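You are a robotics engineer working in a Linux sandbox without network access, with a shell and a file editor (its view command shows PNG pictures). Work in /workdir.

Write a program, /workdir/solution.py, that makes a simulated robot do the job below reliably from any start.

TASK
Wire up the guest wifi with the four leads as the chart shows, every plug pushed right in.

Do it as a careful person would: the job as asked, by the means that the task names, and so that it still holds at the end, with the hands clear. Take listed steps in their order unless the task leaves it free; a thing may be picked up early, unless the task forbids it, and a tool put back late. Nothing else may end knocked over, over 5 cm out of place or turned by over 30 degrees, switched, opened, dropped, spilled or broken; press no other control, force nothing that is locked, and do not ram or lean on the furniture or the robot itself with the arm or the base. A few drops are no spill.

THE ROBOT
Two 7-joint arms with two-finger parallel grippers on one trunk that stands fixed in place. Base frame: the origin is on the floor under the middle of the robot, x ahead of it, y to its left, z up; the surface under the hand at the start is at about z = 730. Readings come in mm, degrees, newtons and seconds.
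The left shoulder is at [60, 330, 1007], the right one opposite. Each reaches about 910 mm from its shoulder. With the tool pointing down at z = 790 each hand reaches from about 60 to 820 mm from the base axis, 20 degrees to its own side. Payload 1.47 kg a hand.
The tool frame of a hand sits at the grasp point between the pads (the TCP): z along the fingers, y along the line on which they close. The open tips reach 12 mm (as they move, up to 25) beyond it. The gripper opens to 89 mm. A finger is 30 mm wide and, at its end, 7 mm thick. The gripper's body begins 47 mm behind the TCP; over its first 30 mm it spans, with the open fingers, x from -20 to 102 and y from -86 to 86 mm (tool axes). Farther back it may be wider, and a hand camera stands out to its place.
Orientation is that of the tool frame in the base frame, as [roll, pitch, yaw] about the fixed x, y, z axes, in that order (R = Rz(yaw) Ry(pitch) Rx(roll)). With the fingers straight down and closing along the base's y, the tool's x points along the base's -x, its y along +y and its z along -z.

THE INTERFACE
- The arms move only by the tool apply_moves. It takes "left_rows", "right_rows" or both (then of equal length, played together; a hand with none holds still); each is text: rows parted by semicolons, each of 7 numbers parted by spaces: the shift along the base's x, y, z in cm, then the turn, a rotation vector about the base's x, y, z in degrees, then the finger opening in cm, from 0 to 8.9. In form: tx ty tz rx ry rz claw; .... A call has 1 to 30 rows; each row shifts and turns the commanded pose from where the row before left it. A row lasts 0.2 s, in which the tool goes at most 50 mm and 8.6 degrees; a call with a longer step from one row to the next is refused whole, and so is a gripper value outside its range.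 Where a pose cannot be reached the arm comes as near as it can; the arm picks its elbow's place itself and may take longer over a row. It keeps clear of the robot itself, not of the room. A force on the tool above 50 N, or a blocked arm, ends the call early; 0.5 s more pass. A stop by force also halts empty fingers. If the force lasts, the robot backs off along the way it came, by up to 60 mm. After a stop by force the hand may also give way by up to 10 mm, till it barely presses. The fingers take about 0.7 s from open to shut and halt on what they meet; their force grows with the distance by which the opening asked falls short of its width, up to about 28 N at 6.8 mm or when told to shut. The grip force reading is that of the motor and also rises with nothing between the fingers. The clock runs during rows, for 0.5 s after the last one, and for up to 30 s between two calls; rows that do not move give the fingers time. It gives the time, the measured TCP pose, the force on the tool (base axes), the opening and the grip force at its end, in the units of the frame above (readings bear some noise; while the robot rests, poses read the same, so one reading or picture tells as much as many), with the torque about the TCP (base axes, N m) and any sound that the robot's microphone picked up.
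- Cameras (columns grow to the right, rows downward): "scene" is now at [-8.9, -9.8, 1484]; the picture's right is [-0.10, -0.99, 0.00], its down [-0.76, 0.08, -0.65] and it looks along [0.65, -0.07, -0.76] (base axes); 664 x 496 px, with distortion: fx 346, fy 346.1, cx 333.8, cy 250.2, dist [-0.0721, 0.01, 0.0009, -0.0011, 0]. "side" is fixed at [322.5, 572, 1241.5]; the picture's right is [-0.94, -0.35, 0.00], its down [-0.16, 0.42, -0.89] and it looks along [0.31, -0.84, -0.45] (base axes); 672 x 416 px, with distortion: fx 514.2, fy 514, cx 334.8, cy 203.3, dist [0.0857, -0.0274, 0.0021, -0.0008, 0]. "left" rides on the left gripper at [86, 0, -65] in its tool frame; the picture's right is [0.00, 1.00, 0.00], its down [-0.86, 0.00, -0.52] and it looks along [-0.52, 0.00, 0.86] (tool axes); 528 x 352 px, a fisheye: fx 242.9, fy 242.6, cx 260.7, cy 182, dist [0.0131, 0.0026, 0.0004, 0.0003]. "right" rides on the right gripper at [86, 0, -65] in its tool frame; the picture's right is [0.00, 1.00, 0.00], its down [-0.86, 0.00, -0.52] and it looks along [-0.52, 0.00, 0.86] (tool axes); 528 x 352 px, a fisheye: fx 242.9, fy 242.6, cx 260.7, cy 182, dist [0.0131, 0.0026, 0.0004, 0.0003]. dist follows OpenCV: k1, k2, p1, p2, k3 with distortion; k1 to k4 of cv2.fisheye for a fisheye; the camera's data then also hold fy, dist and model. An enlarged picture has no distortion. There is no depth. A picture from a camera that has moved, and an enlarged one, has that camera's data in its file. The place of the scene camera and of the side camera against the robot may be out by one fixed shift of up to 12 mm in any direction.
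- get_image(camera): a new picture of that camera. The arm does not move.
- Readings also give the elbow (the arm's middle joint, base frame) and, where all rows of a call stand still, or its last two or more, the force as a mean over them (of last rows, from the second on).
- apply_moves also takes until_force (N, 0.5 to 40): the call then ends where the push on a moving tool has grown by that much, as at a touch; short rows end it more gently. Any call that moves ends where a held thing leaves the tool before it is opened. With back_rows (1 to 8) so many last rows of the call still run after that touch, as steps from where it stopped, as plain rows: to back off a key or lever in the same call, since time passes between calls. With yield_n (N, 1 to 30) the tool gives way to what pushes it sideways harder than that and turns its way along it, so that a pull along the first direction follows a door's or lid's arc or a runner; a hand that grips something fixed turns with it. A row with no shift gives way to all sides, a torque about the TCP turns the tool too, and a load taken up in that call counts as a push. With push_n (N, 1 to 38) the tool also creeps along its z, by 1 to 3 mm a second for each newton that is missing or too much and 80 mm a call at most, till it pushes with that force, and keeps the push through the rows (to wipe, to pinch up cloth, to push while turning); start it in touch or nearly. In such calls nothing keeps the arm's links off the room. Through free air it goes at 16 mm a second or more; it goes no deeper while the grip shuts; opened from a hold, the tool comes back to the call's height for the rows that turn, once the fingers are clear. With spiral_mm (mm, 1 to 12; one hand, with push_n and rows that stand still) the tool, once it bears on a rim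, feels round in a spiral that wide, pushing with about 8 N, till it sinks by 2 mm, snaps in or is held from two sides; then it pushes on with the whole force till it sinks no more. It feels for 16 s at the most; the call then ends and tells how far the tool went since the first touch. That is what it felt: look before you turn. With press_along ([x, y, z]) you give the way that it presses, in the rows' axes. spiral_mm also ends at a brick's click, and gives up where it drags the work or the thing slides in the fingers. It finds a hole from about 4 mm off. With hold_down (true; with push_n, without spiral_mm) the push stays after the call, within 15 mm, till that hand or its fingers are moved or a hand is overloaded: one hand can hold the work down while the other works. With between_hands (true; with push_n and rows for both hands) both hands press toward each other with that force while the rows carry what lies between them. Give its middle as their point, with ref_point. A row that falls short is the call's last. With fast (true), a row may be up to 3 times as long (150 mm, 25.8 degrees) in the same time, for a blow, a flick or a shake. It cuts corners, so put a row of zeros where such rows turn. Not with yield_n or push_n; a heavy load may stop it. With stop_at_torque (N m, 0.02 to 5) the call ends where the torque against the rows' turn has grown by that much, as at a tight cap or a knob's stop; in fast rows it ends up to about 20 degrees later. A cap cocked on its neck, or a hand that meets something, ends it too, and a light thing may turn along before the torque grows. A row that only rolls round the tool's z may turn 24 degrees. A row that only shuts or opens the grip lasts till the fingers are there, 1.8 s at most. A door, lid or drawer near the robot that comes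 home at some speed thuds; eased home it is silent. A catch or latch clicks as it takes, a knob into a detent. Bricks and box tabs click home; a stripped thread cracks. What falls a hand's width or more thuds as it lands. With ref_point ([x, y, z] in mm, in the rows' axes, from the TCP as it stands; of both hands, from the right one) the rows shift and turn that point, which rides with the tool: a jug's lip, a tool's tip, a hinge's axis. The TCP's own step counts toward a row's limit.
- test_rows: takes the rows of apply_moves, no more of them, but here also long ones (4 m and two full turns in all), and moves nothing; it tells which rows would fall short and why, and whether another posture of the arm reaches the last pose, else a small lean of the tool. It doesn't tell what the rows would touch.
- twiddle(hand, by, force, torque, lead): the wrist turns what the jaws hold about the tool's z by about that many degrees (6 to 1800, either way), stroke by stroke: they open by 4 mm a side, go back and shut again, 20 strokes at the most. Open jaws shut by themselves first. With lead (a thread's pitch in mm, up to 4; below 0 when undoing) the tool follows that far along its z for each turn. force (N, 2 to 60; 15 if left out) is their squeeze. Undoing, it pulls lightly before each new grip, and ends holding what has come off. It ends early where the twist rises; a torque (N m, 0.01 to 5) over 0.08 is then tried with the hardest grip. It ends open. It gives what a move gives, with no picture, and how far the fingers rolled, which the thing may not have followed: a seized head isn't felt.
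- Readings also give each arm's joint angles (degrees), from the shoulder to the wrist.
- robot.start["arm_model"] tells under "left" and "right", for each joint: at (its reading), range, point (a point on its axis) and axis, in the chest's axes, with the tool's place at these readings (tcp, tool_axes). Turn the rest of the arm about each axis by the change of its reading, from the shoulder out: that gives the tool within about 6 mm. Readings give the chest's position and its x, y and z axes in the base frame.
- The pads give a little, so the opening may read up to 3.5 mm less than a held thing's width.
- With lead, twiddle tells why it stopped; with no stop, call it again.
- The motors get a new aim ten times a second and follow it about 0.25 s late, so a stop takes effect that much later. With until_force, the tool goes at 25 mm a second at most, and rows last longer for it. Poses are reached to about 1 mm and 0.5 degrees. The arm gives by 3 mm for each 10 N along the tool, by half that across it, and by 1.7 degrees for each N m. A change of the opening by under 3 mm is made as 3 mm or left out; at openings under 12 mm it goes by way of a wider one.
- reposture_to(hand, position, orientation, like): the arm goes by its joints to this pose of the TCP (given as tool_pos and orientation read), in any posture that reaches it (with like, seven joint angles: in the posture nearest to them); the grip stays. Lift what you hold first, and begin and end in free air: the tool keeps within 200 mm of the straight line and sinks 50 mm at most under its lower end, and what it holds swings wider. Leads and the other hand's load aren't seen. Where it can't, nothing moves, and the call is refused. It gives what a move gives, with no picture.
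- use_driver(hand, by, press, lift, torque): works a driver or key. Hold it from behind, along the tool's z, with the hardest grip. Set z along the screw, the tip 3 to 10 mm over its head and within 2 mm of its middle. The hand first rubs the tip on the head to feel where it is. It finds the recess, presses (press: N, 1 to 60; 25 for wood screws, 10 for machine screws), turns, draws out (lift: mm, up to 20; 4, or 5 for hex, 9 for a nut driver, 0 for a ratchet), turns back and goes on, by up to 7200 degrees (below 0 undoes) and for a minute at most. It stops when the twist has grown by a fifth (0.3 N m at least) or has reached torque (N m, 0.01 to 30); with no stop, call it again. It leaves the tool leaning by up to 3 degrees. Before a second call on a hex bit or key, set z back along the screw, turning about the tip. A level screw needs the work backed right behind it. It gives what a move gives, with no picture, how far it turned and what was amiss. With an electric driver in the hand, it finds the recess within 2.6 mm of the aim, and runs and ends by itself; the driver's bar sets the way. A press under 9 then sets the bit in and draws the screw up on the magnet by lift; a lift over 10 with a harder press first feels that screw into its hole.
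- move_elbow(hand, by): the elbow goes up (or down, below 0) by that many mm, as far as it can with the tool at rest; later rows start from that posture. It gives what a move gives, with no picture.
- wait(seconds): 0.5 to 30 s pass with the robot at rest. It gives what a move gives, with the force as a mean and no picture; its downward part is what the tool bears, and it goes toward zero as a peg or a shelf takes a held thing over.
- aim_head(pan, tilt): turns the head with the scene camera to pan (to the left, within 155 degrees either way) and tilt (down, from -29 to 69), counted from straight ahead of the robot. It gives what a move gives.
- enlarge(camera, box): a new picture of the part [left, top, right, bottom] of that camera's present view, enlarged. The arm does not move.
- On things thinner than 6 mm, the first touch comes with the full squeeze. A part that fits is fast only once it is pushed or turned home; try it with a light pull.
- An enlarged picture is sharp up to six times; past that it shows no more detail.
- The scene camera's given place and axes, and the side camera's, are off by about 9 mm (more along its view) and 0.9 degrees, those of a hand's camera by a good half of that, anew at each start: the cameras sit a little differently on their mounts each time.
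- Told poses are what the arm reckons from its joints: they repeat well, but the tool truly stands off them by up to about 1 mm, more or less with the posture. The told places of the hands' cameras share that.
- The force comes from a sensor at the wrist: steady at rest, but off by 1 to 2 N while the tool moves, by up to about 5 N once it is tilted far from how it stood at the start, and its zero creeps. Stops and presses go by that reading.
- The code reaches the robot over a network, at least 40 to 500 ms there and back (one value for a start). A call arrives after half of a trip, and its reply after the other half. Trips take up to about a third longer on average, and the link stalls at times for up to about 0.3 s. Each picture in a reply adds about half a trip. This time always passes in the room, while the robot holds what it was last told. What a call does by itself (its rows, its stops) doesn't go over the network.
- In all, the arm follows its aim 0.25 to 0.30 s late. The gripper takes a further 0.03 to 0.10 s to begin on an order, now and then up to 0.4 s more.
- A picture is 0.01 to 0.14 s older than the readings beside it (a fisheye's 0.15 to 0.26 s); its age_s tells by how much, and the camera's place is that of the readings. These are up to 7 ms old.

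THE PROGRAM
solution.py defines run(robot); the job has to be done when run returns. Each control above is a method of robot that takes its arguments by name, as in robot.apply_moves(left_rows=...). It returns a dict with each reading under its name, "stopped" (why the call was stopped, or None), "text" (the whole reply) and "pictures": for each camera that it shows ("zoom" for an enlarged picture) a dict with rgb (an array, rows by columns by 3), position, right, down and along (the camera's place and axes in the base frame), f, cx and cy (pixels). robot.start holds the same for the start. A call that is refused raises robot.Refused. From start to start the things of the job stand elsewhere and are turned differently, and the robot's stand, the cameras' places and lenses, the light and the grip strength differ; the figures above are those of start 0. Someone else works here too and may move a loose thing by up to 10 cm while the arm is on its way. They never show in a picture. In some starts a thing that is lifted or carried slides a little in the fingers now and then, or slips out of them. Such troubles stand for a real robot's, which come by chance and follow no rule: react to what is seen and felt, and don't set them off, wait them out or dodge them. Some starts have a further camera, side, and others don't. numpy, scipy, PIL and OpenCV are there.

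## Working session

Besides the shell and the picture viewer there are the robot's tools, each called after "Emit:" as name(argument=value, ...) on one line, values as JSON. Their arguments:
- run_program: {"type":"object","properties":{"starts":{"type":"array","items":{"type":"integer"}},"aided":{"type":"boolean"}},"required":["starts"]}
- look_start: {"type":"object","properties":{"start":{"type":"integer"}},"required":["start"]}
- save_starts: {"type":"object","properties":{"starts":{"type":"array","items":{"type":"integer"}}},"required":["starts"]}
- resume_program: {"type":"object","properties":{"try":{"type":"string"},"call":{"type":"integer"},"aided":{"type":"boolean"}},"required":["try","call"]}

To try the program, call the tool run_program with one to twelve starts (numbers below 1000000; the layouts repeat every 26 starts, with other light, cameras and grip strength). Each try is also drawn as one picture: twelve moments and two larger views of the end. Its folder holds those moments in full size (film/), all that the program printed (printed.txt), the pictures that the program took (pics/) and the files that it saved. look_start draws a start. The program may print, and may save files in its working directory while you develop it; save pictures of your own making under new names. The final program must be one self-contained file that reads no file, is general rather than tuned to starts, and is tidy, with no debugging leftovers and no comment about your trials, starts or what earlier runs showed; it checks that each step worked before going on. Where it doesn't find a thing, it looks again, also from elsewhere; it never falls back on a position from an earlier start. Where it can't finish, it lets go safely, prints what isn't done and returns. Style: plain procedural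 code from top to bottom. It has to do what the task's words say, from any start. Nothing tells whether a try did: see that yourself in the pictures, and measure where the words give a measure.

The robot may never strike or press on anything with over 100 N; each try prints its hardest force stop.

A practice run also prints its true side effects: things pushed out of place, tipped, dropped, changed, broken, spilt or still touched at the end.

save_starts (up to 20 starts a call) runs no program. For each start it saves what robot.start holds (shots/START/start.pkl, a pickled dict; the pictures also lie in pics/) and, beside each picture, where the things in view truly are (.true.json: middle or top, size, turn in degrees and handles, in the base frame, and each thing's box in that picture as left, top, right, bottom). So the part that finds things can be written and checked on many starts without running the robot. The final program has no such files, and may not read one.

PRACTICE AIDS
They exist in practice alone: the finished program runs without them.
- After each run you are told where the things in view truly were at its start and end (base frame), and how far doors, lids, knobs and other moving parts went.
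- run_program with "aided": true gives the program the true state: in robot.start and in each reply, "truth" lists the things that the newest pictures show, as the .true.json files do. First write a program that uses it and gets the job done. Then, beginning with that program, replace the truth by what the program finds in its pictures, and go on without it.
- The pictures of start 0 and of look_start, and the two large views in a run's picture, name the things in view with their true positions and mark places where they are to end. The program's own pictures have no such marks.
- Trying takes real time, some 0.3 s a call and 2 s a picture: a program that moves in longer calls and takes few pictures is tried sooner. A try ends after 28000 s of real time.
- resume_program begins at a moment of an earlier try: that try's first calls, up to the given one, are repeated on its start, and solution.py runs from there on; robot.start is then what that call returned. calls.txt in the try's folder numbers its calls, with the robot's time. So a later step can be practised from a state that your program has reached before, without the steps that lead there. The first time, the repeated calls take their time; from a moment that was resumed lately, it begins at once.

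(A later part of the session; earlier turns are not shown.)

View /workdir/v/a.png

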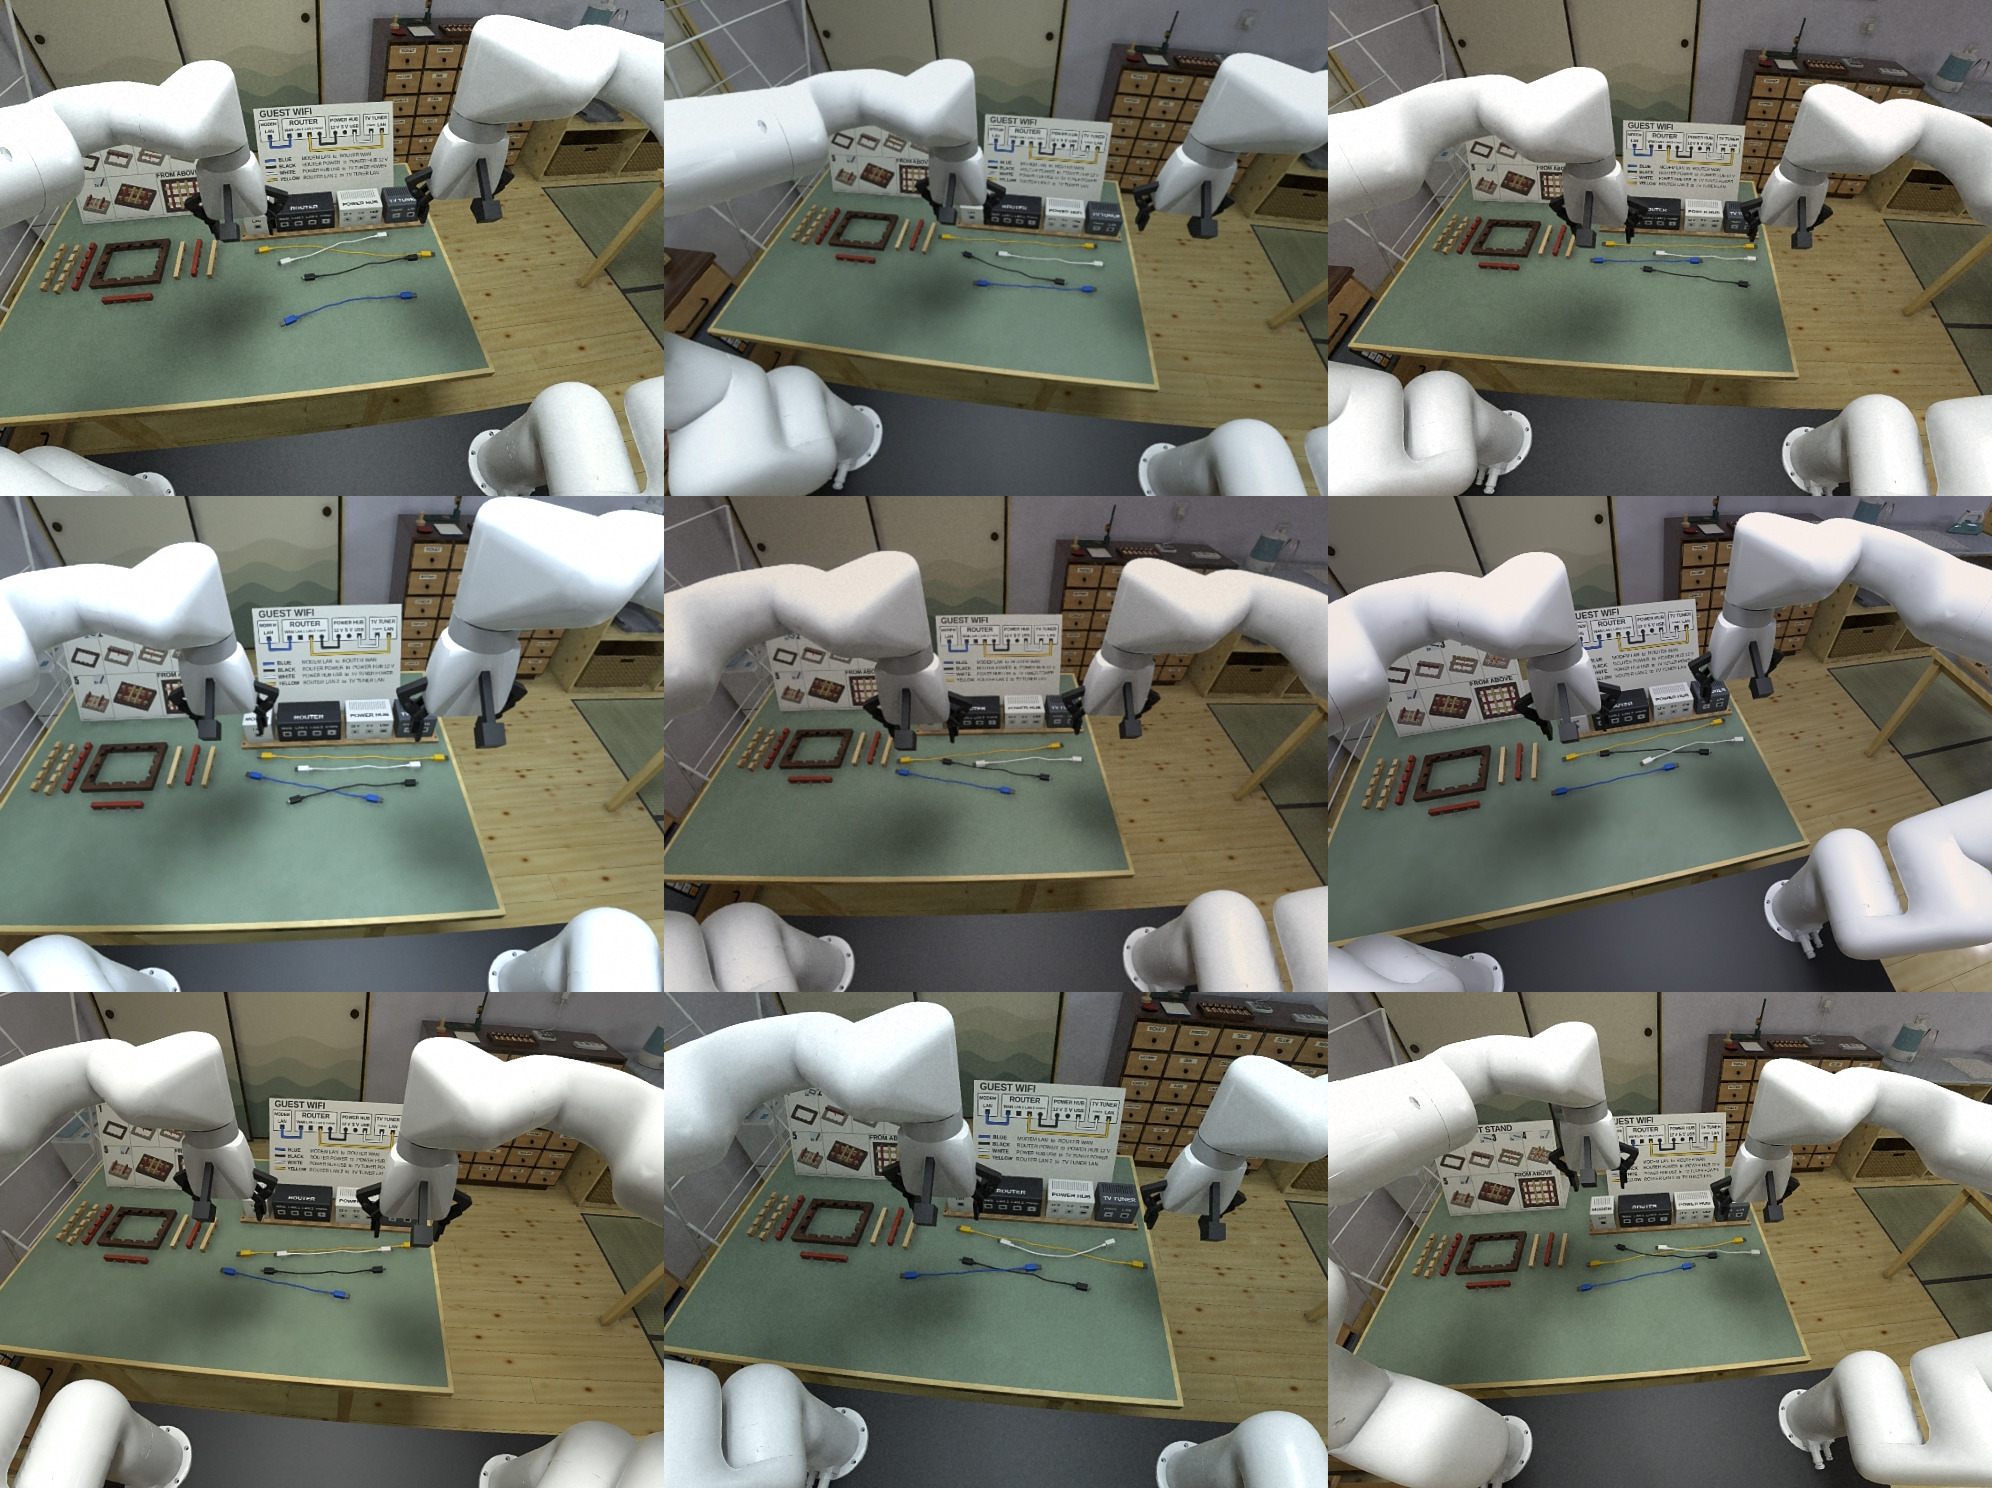

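View /workdir/v/b.png

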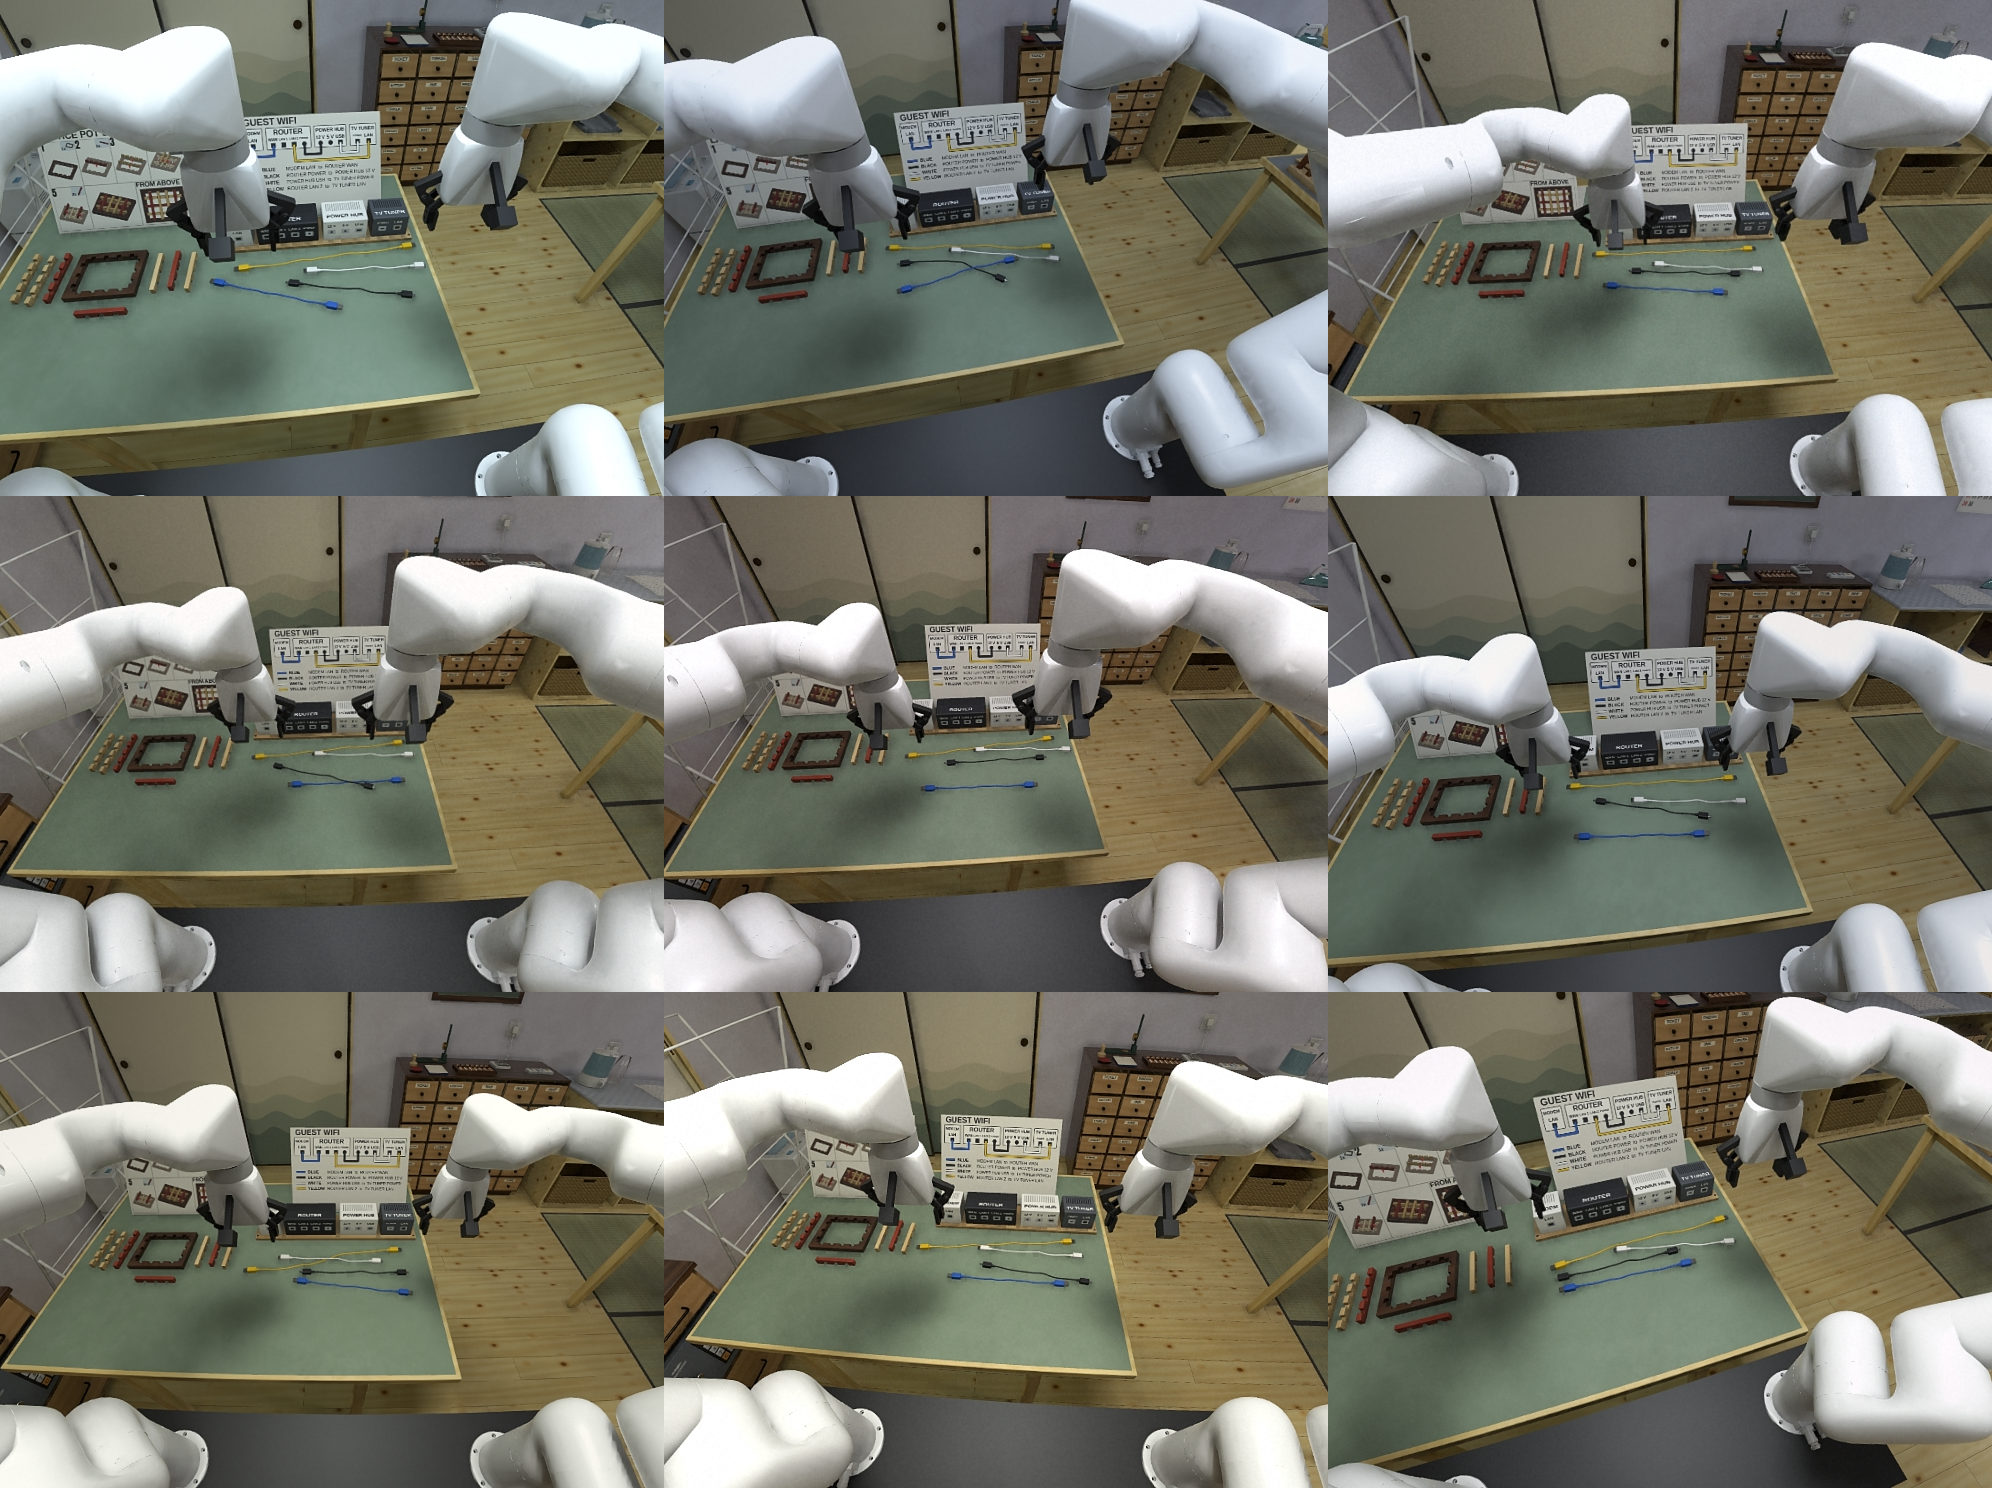

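View /workdir/v/c.png

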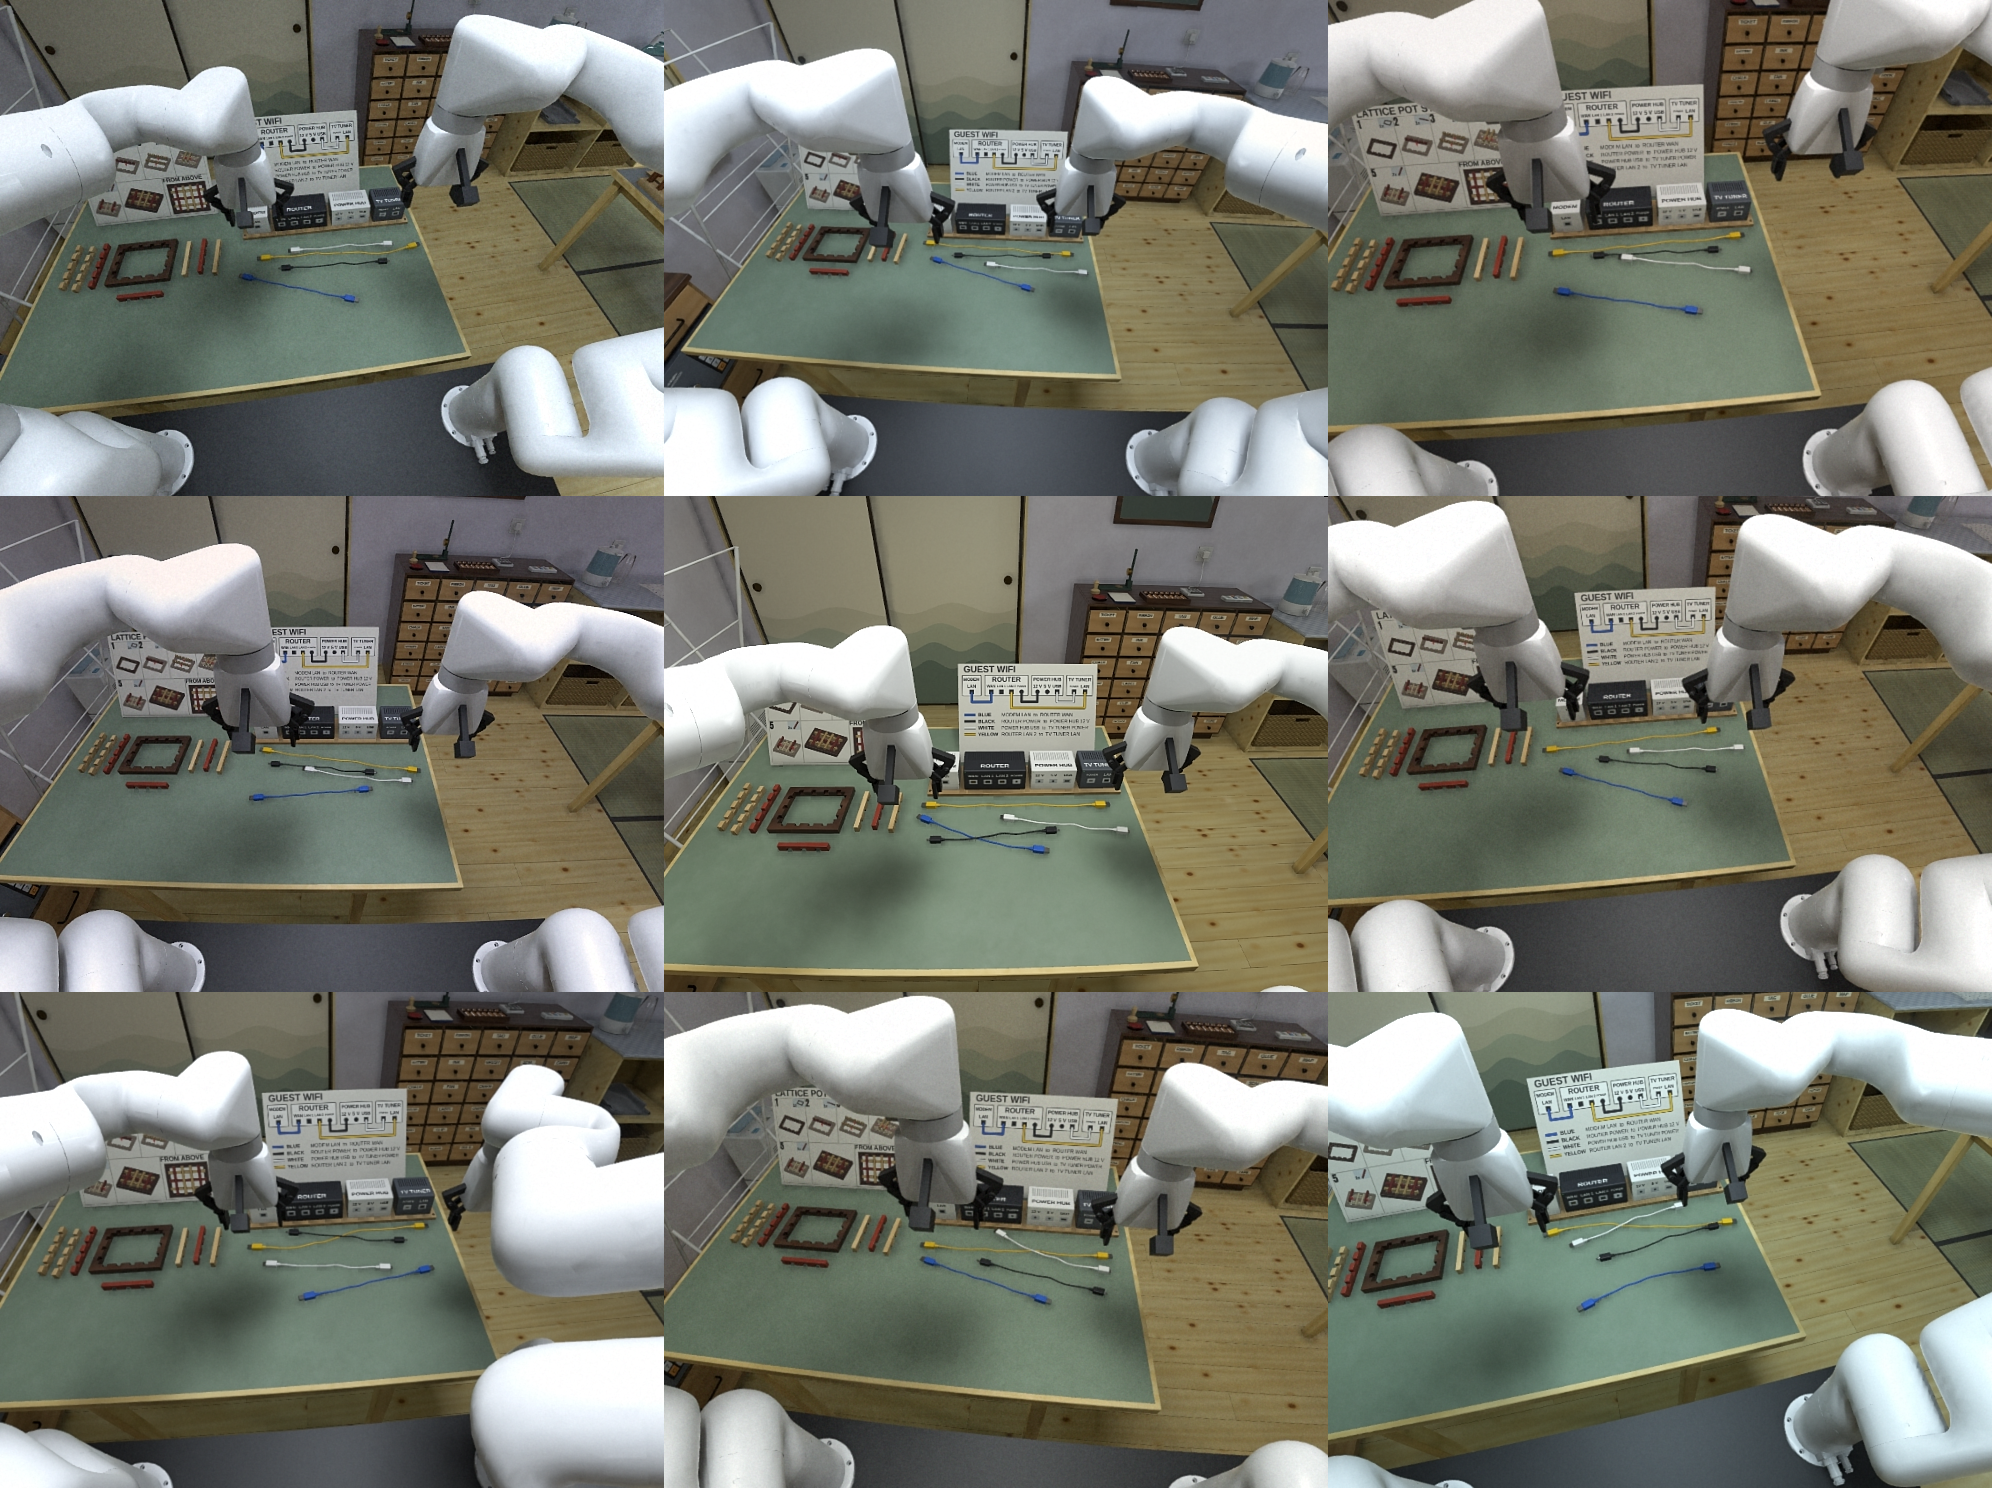

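```bash
cd /workdir; python3 - <<'E'
import json,glob,pickle
names=set()
for s in range(40):
    th={}
    for f in glob.glob(f'shots/{s}/pics/*.true.json'):
        for t in json.load(open(f))['things']:
            names.add(t['name'])
            if 'plug' in t['name']: th[(t['name'],tuple(t['centre']))]=t
    d=pickle.load(open(f'shots/{s}/start.pkl','rb'))
    print(s,list(d['pictures']),[ (round(p['f']),p['rgb'].shape[:2],p['model']) for p in d['pictures'].values()][:3])
    if s<28: print('    ',' | '.join(f"{k[0][:3]}{'S' if 'small' in k[0] else ''} {int(k[1][0])},{int(k[1][1])},{int(k[1][2])} y{int(t['yaw'])} t{t['tilt']}" for k,t in sorted(th.items())))
print(names)
E
```

```text
0 ['scene', 'right', 'left', 'side'] [(346, (496, 664), 'radial'), (243, (352, 528), 'fisheye'), (243, (352, 528), 'fisheye')]
     bla 547,-4,737 y3 t90 | bla 582,-295,737 y-179 t90 | blu 423,53,737 y20 t90 | blu 460,-247,737 y176 t90 | whiS 675,-225,737 y-176 t90 | whi 608,58,737 y14 t90 | yel 588,-336,737 y172 t90 | yel 657,121,737 y9 t90
1 ['scene', 'right', 'left', 'side'] [(309, (496, 664), 'radial'), (243, (352, 528), 'fisheye'), (243, (352, 528), 'fisheye')]
     bla 520,-109,737 y173 t90 | bla 588,176,737 y-20 t90 | blu 488,116,737 y3 t90 | blu 503,-191,737 y-174 t90 | whiS 598,-226,737 y179 t90 | whi 602,66,737 y-1 t90 | yel 652,260,737 y2 t90 | yel 669,-207,737 y-178 t90
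2 ['scene', 'right', 'left', 'side'] [(308, (496, 664), 'radial'), (243, (352, 528), 'fisheye'), (243, (352, 528), 'fisheye')]
     bla 511,-236,737 y173 t90 | bla 549,55,737 y-7 t90 | blu 574,214,737 y3 t90 | blu 592,-93,737 y-177 t90 | whiS 609,-273,737 y179 t90 | whi 614,19,737 y-1 t90 | yel 644,189,737 y2 t90 | yel 664,-278,737 y-178 t90
3 ['scene', 'right', 'left', 'side'] [(354, (496, 664), 'radial'), (243, (352, 528), 'fisheye'), (243, (352, 528), 'fisheye')]
     bla 480,81,737 y16 t90 | bla 517,-208,737 y-180 t90 | blu 475,-108,737 y164 t90 | blu 557,187,737 y-15 t90 | whiS 573,-229,737 y180 t90 | whi 573,62,737 y0 t90 | yel 594,-303,737 y177 t90 | yel 622,164,737 y-3 t90
4 ['scene', 'right', 'left', 'side'] [(314, (496, 664), 'radial'), (243, (352, 528), 'fisheye'), (243, (352, 528), 'fisheye')]
     bla 524,-163,737 y167 t90 | bla 589,123,737 y-13 t90 | blu 482,-50,737 y167 t90 | blu 551,249,737 y-13 t90 | whiS 587,-268,737 y174 t90 | whi 577,21,739 y11 t93 | yel 596,251,737 y6 t90 | yel 643,-214,737 y-174 t90
5 ['scene', 'right', 'left', 'side'] [(324, (496, 664), 'radial'), (243, (352, 528), 'fisheye'), (243, (352, 528), 'fisheye')]
     bla 520,-275,737 y166 t90 | bla 577,11,737 y-3 t90 | blu 474,142,737 y3 t90 | blu 489,-164,737 y-177 t90 | whiS 541,-391,737 y170 t90 | whi 522,-105,737 y16 t89 | yel 584,110,737 y9 t90 | yel 626,-355,737 y-175 t90
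6 ['scene', 'right', 'left', 'side'] [(345, (496, 664), 'radial'), (243, (352, 528), 'fisheye'), (243, (352, 528), 'fisheye')]
     bla 526,209,737 y1 t90 | bla 555,-83,737 y-170 t90 | blu 467,13,737 y171 t90 | blu 515,316,737 y-8 t90 | whiS 627,-105,737 y-172 t90 | whi 586,184,737 y9 t90 | yel 579,288,737 y10 t90 | yel 649,-173,737 y-171 t90
7 ['scene', 'right', 'left', 'side'] [(354, (496, 664), 'radial'), (243, (352, 528), 'fisheye'), (243, (352, 528), 'fisheye')]
     bla 453,-148,737 y170 t90 | bla 503,141,737 y-10 t90 | blu 446,279,737 y9 t90 | blu 498,-24,737 y-169 t88 | whiS 595,-228,738 y-161 t90 | whi 569,49,738 y46 t90 | yel 531,-297,737 y174 t90 | yel 607,164,737 y-9 t90
8 ['scene', 'right', 'left', 'side'] [(299, (496, 664), 'radial'), (243, (352, 528), 'fisheye'), (243, (352, 528), 'fisheye')]
     bla 532,-207,737 y177 t90 | bla 589,78,737 y-26 t89 | blu 449,180,737 y9 t90 | blu 498,-123,737 y-171 t90 | whiS 531,-343,737 y171 t90 | whi 575,-54,737 y-10 t89 | yel 531,159,737 y5 t90 | yel 584,-305,737 y-173 t90
9 ['scene', 'right', 'left', 'side'] [(356, (496, 664), 'radial'), (243, (352, 528), 'fisheye'), (243, (352, 528), 'fisheye')]
     bla 508,-250,737 y167 t90 | bla 575,36,737 y-13 t90 | blu 495,-57,737 y161 t90 | blu 597,232,737 y-19 t90 | whiS 600,-306,737 y177 t90 | whi 613,-14,737 y-3 t90 | yel 640,171,737 y4 t90 | yel 675,-294,737 y-176 t90
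10 ['scene', 'right', 'left', 'side'] [(314, (496, 664), 'radial'), (243, (352, 528), 'fisheye'), (243, (352, 528), 'fisheye')]
     bla 487,-129,737 y142 t90 | bla 589,136,737 y-1 t90 | blu 497,133,737 y9 t90 | blu 546,-169,737 y-176 t90 | whiS 527,-297,737 y163 t90 | whi 610,-17,737 y-14 t90 | yel 576,-290,737 y171 t90 | yel 653,170,737 y-9 t90
11 ['scene', 'right', 'left', 'side'] [(323, (496, 664), 'radial'), (243, (352, 528), 'fisheye'), (243, (352, 528), 'fisheye')]
     bla 566,-257,737 y175 t90 | bla 593,35,737 y-5 t90 | blu 504,-197,737 y172 t90 | blu 544,107,737 y-8 t90 | whiS 577,-324,737 y173 t90 | whi 615,-35,737 y-7 t90 | yel 662,-319,737 y180 t90 | yel 666,148,737 y-1 t90
12 ['scene', 'right', 'left', 'side'] [(300, (496, 664), 'radial'), (243, (352, 528), 'fisheye'), (243, (352, 528), 'fisheye')]
     bla 495,-96,737 y162 t88 | bla 581,185,737 y-17 t90 | blu 509,122,737 y1 t90 | blu 513,-185,737 y-179 t90 | whiS 613,-237,737 y177 t90 | whi 627,54,737 y-3 t90 | yel 622,251,737 y6 t90 | yel 668,-214,737 y-174 t90
13 ['scene', 'right', 'left', 'side'] [(288, (496, 664), 'radial'), (243, (352, 528), 'fisheye'), (243, (352, 528), 'fisheye')]
     bla 569,81,737 y1 t90 | bla 572,-212,737 y-179 t90 | blu 467,-162,737 y179 t90 | blu 474,145,737 y-1 t90 | whiS 601,-306,737 y175 t90 | whi 617,-15,737 y1 t90 | yel 606,211,737 y6 t90 | yel 654,-253,737 y-174 t90
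14 ['scene', 'right', 'left', 'side'] [(325, (496, 664), 'radial'), (243, (352, 528), 'fisheye'), (243, (352, 528), 'fisheye')]
     bla 473,-195,737 y164 t90 | bla 553,88,737 y-16 t90 | blu 419,-174,737 y175 t90 | blu 445,132,737 y-5 t90 | whiS 508,-311,737 y173 t90 | whi 545,-21,737 y-7 t90 | yel 596,-301,737 y178 t90 | yel 615,165,737 y-2 t90
15 ['scene', 'right', 'left', 'side'] [(297, (496, 664), 'radial'), (243, (352, 528), 'fisheye'), (243, (352, 528), 'fisheye')]
     bla 561,-195,737 y180 t90 | bla 563,98,737 y0 t90 | blu 488,-192,737 y172 t90 | blu 529,112,737 y-8 t90 | whiS 605,-119,737 y178 t90 | whi 620,173,737 y-1 t90 | yel 570,273,737 y5 t90 | yel 653,-183,737 y-178 t90
16 ['scene', 'right', 'left', 'side'] [(302, (496, 664), 'radial'), (243, (352, 528), 'fisheye'), (243, (352, 528), 'fisheye')]
     bla 505,-198,737 y172 t90 | bla 548,92,737 y-8 t90 | blu 493,-125,737 y179 t90 | blu 500,182,737 y-1 t90 | whiS 601,-186,737 y177 t90 | whi 613,105,737 y-3 t90 | yel 608,302,737 y6 t90 | yel 659,-162,737 y-174 t90
17 ['scene', 'right', 'left', 'side'] [(352, (496, 664), 'radial'), (243, (352, 528), 'fisheye'), (243, (352, 528), 'fisheye')]
     bla 505,-217,737 y179 t90 | bla 510,76,737 y-1 t90 | blu 456,-239,737 y177 t90 | blu 472,67,737 y-3 t90 | whiS 488,-373,737 y167 t90 | whi 551,-88,737 y-11 t90 | yel 549,80,737 y7 t90 | yel 572,-385,737 y-177 t90
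18 ['scene', 'right', 'left', 'side'] [(301, (496, 664), 'radial'), (243, (352, 528), 'fisheye'), (243, (352, 528), 'fisheye')]
     bla 507,-240,737 y177 t90 | bla 523,53,737 y-3 t90 | blu 393,-119,737 y159 t90 | blu 504,167,737 y-21 t90 | whiS 572,-271,737 y172 t90 | whi 585,20,737 y-1 t90 | yel 553,-350,737 y-169 t90 | yel 568,114,737 y0 t90
19 ['scene', 'right', 'left', 'side'] [(296, (496, 664), 'radial'), (243, (352, 528), 'fisheye'), (243, (352, 528), 'fisheye')]
     bla 622,162,737 y2 t90 | bla 634,-131,737 y-178 t90 | blu 502,-62,737 y162 t90 | blu 598,230,737 y-18 t90 | whiS 568,-240,737 y176 t90 | whi 587,51,737 y-4 t90 | yel 645,-198,737 y177 t90 | yel 672,268,737 y-3 t90
20 ['scene', 'right', 'left', 'side'] [(377, (496, 664), 'radial'), (243, (352, 528), 'fisheye'), (243, (352, 528), 'fisheye')]
     bla 578,-190,737 y179 t90 | bla 584,104,737 y2 t90 | blu 406,-112,737 y166 t90 | blu 481,186,737 y-14 t90 | whiS 506,-253,737 y167 t90 | whi 569,31,737 y-11 t90 | yel 600,210,737 y2 t90 | yel 619,-257,737 y-178 t90
21 ['scene', 'right', 'left', 'side'] [(307, (496, 664), 'radial'), (243, (352, 528), 'fisheye'), (243, (352, 528), 'fisheye')]
     bla 582,-99,737 y174 t90 | bla 614,193,737 y-3 t90 | blu 491,228,737 y5 t90 | blu 519,-78,737 y-175 t90 | whiS 549,-204,737 y176 t90 | whi 591,85,737 y-10 t90 | yel 590,-232,737 y170 t90 | yel 671,228,737 y-10 t90
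22 ['scene', 'right', 'left', 'side'] [(367, (496, 664), 'radial'), (243, (352, 528), 'fisheye'), (243, (352, 528), 'fisheye')]
     bla 551,145,737 y0 t90 | bla 576,-147,737 y-178 t90 | blu 518,-111,737 y170 t90 | blu 617,179,737 y-25 t90 | whiS 570,-329,737 y171 t90 | whi 618,-41,737 y-9 t90 | yel 660,-296,737 y179 t90 | yel 666,171,737 y-1 t90
23 ['scene', 'right', 'left', 'side'] [(332, (496, 664), 'radial'), (243, (352, 528), 'fisheye'), (243, (352, 528), 'fisheye')]
     bla 465,-195,737 y168 t90 | bla 525,92,737 y-12 t90 | blu 376,-95,737 y158 t90 | blu 493,189,737 y-22 t90 | whiS 529,-286,737 y177 t90 | whi 545,5,737 y-3 t90 | yel 572,241,737 y3 t90 | yel 598,-225,737 y-177 t90
24 ['scene', 'right', 'left', 'side'] [(366, (496, 664), 'radial'), (243, (352, 528), 'fisheye'), (243, (352, 528), 'fisheye')]
     bla 628,-239,737 y176 t90 | bla 678,50,737 y-9 t90 | blu 465,17,737 y11 t90 | blu 522,-285,737 y-169 t90 | whiS 538,-181,737 y174 t90 | whi 570,109,737 y-6 t90 | yel 632,152,737 y-4 t90 | yel 675,-309,737 y179 t90
25 ['scene', 'right', 'left', 'side'] [(365, (496, 664), 'radial'), (243, (352, 528), 'fisheye'), (243, (352, 528), 'fisheye')]
     bla 512,-192,737 y168 t90 | bla 576,95,737 y-13 t90 | blu 477,-52,737 y163 t90 | blu 566,241,737 y-17 t90 | whiS 580,-209,737 y172 t90 | whi 680,63,737 y-32 t90 | yel 620,253,737 y0 t90 | yel 626,-214,737 y-179 t90
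26 ['scene', 'right', 'left', 'side'] [(378, (496, 664), 'radial'), (243, (352, 528), 'fisheye'), (243, (352, 528), 'fisheye')]
     bla 547,-4,737 y3 t90 | bla 582,-295,737 y-179 t90 | blu 423,53,737 y20 t90 | blu 460,-247,737 y176 t90 | whiS 675,-225,737 y-176 t90 | whi 608,58,737 y14 t90 | yel 588,-336,737 y172 t90 | yel 657,121,737 y9 t90
27 ['scene', 'right', 'left', 'side'] [(297, (496, 664), 'radial'), (243, (352, 528), 'fisheye'), (243, (352, 528), 'fisheye')]
     bla 520,-109,737 y173 t90 | bla 588,176,737 y-20 t90 | blu 488,116,737 y3 t90 | blu 503,-190,737 y-174 t90 | whiS 598,-226,737 y179 t90 | whi 602,66,737 y-1 t90 | yel 652,260,737 y2 t90 | yel 669,-206,737 y-178 t90
28 ['scene', 'right', 'left', 'side'] [(319, (496, 664), 'radial'), (243, (352, 528), 'fisheye'), (243, (352, 528), 'fisheye')]
29 ['scene', 'right', 'left', 'side'] [(358, (496, 664), 'radial'), (243, (352, 528), 'fisheye'), (243, (352, 528), 'fisheye')]
30 ['scene', 'right', 'left', 'side'] [(294, (496, 664), 'radial'), (243, (352, 528), 'fisheye'), (243, (352, 528), 'fisheye')]
31 ['scene', 'right', 'left', 'side'] [(288, (496, 664), 'radial'), (243, (352, 528), 'fisheye'), (243, (352, 528), 'fisheye')]
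32 ['scene', 'right', 'left', 'side'] [(302, (496, 664), 'radial'), (243, (352, 528), 'fisheye'), (243, (352, 528), 'fisheye')]
33 ['scene', 'right', 'left', 'side'] [(332, (496, 664), 'radial'), (243, (352, 528), 'fisheye'), (243, (352, 528), 'fisheye')]
34 ['scene', 'right', 'left', 'side'] [(293, (496, 664), 'radial'), (243, (352, 528), 'fisheye'), (243, (352, 528), 'fisheye')]
35 ['scene', 'right', 'left', 'side'] [(369, (496, 664), 'radial'), (243, (352, 528), 'fisheye'), (243, (352, 528), 'fisheye')]
36 ['scene', 'right', 'left', 'side'] [(369, (496, 664), 'radial'), (243, (352, 528), 'fisheye'), (243, (352, 528), 'fisheye')]
37 ['scene', 'right', 'left', 'side'] [(307, (496, 664), 'radial'), (243, (352, 528), 'fisheye'), (243, (352, 528), 'fisheye')]
38 ['scene', 'right', 'left', 'side'] [(356, (496, 664), 'radial'), (243, (352, 528), 'fisheye'), (243, (352, 528), 'fisheye')]
39 ['scene', 'right', 'left', 'side'] [(350, (496, 664), 'radial'), (243, (352, 528), 'fisheye'), (243, (352, 528), 'fisheye')]
{'blue network plug', 'black round plug', 'black lead', 'short red slat', 'white lead', 'white small usb plug', 'blue lead', 'short pale slat', 'white usb plug', 'yellow network plug', 'yellow lead'}
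```

```bash
cd /workdir; cat > solution.py <<'E'
import numpy as np, cv2, pickle
from scipy.spatial.transform import Rotation as Rot
def run(robot):
    s=robot.start
    print(s.keys())
    r=robot.apply_moves(left_rows=";".join(["0 4 0 0 0 0 8.9"]*6), right_rows=";".join(["0 -3 0 0 0 0 8.9"]*6))
    print(r['text'])
    print(r.keys(), r['pictures'].keys())
    r=robot.aim_head(pan=-5,tilt=45)
    print(r['text'], r['pictures'].keys())
    r=robot.enlarge(camera='scene',box=[240,110,440,260])
    print(r['text'], {k:{a:(b if a!='rgb' else b.shape) for a,b in p.items()} for k,p in r['pictures'].items()})
    r=robot.enlarge(camera='scene',box=[240,200,340,275])
    r=robot.enlarge(camera='scene',box=[330,200,430,275])
    print(r['text'], {k:{a:(b if a!='rgb' else b.shape) for a,b in p.items()} for k,p in r['pictures'].items()})
    r=robot.enlarge(camera='side',box=[80,160,330,400])
    print(r.get('truth'))
E
```

```text
(no output)
```

Emit:
run_program(starts=[0], aided=true)

```text
start 0: the program ran to its end; ended at 4 s after 6 calls; force stops 0; side effects: none; picture: runs/004_start0/film.png
truly, at the start (base frame, mm): blue lead middle [458.0, -95.0, 733.0]; blue network plug middle [423.0, 53.0, 737.0], turned 20.0 degrees; blue network plug middle [460.0, -247.0, 737.0], turned 176.0 degrees; black lead middle [568.0, -149.0, 733.0]; black round plug middle [547.0, -4.0, 737.0], turned 3.0 degrees; black round plug middle [582.0, -295.0, 737.0], turned -179.0 degrees; white lead middle [649.0, -83.0, 735.0]; white usb plug middle [608.0, 58.0, 737.0], turned 14.0 degrees; white small usb plug middle [675.0, -225.0, 737.0], turned -176.0 degrees; yellow lead middle [631.0, -108.0, 733.0]; yellow network plug middle [657.0, 121.0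, 737.0], turned 9.0 degrees; yellow network plug middle [588.0, -336.0, 737.0], turned 172.0 degrees; short pale slat middle [640.0, 261.0, 740.0], turned -1.0 degrees; short red slat middle [650.0, 307.0, 740.0], turned 0.0 degrees; short pale slat middle [645.0, 353.0, 740.0], turned 1.0 degrees
truly, at the end (base frame, mm): blue lead middle [458.0, -95.0, 733.0]; blue network plug middle [423.0, 53.0, 737.0], turned 20.0 degrees; blue network plug middle [460.0, -247.0, 737.0], turned 176.0 degrees; black lead middle [568.0, -149.0, 733.0]; black round plug middle [547.0, -4.0, 737.0], turned 3.0 degrees; black round plug middle [582.0, -295.0, 737.0], turned -179.0 degrees; white lead middle [649.0, -83.0, 735.0]; white usb plug middle [608.0, 58.0, 737.0], turned 14.0 degrees; white small usb plug middle [675.0, -225.0, 737.0], turned -176.0 degrees; yellow lead middle [631.0, -108.0, 733.0]; yellow network plug middle [657.0, 121.0, 737.0], turned 9.0 degrees; yellow network plug middle [588.0, -336.0, 737.0], turned 172.0 degrees; short red slat middle [528.0, 470.0, 740.0], turned -90.0 degrees; short pale slat middle [645.0, 353.0, 740.0], turned 1.0 degrees; short red slat middle [650.0, 307.0, 740.0], turned 0.0 degrees; short pale slat middle [640.0, 261.0, 740.0], turned -1.0 degrees
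'rgb': (498, 664, 3)}}
[{'name': 'blue lead', 'centre': [458.0, -95.0, 733.0], 'corners': [[461.0, -224.0, 737.0], [461.0, -224.0, 737.0], [431.0, 31.0, 737.0], [431.0, 31.0, 737.0]], 'top_z': 737.0}, {'name': 'blue network plug', 'centre': [423.0, 53.0, 737.0], 'size': [16.0, 14.0, 51.0], 'yaw': 20.0, 'tilt': 90, 'foot_top_z': [730.0, 744.0]}, {'name': 'blue network plug', 'centre': [460.0, -247.0, 737.0], 'size': [16.0, 14.0, 51.0], 'yaw': 176.0, 'tilt': 90, 'foot_top_z': [730.0, 744.0]}, {'name': 'black lead', 'centre': [568.0, -149.0, 733.0], 'corners': [[582.0, -273.0, 737.0], [582.0, -273.0, 737.0], [548.0, -26.0, 737.0], [548.0, -26.0, 737.0]], 'top_z': 737.0}, {'name': 'black round plug', 'centre': [547.0, -4.0, 737.0], 'size': [16.0, 14.0, 48.0], 'yaw': 3.0, 'tilt': 90, 'foot_top_z': [730.0, 744.0]}, {'name': 'black round plug', 'centre': [582.0, -295.0, 737.0], 'size': [16.0, 14.0, 48.0], 'yaw': -179.0, 'tilt': 90, 'foot_top_z': [730.0, 744.0]}, {'name': 'white lead', 'centre': [649.0, -83.0, 735.0], 'corners': [[674.0, -205.0, 737.0], [674.0, -205.0, 737.0], [613.0, 37.0, 737.0], [613.0, 37.0, 737.0]], 'top_z': 737.0}, {'name': 'white usb plug', 'centre': [608.0, 58.0, 737.0], 'size': [16.0, 14.0, 47.0], 'yaw': 14.0, 'tilt': 90, 'foot_top_z': [730.0, 744.0]}, {'name': 'white small usb plug', 'centre': [675.0, -225.0, 737.0], 'size': [16.0, 14.0, 44.0], 'yaw': -176.0, 'tilt': 90, 'foot_top_z': [730.0, 744.0]}, {'name': 'yellow lead', 'centre': [631.0, -108.0, 733.0], 'corners': [[592.0, -313.0, 737.0], [661.0, 97.0, 737.0], [661.0, 97.0, 737.0], [592.0, -313.0, 737.0]], 'top_z': 737.0}, {'name': 'yellow network plug', 'centre': [657.0, 121.0, 737.0], 'size': [16.0, 14.0, 51.0], 'yaw': 9.0, 'tilt': 90, 'foot_top_z': [730.0, 744.0]}, {'name': 'yellow network plug',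 'centre': [588.0, -336.0, 737.0], 'size': [16.0, 14.0, 51.0], 'yaw': 172.0, 'tilt': 90, 'foot_top_z': [730.0, 744.0]}, {'name': 'short red slat', 'centre': [528.0, 470.0, 740.0], 'size': [127.0, 12.0, 20.0], 'yaw': -90.0, 'tilt': 0, 'foot_top_z': [730.0, 750.0]}, {'name': 'short pale slat', 'centre': [645.0, 353.0, 740.0], 'size': [127.0, 12.0, 20.0], 'yaw': 1.0, 'tilt': 0, 'foot_top_z': [730.0, 750.0]}, {'name': 'short red slat', 'centre': [650.0, 307.0, 740.0], 'size': [127.0, 12.0, 20.0], 'yaw': 0.0, 'tilt': 0, 'foot_top_z': [730.0, 750.0]}, {'name': 'short pale slat', 'centre': [640.0, 261.0, 740.0], 'size': [127.0, 12.0, 20.0], 'yaw': -1.0, 'tilt': 0, 'foot_top_z': [730.0, 750.0]}]
```

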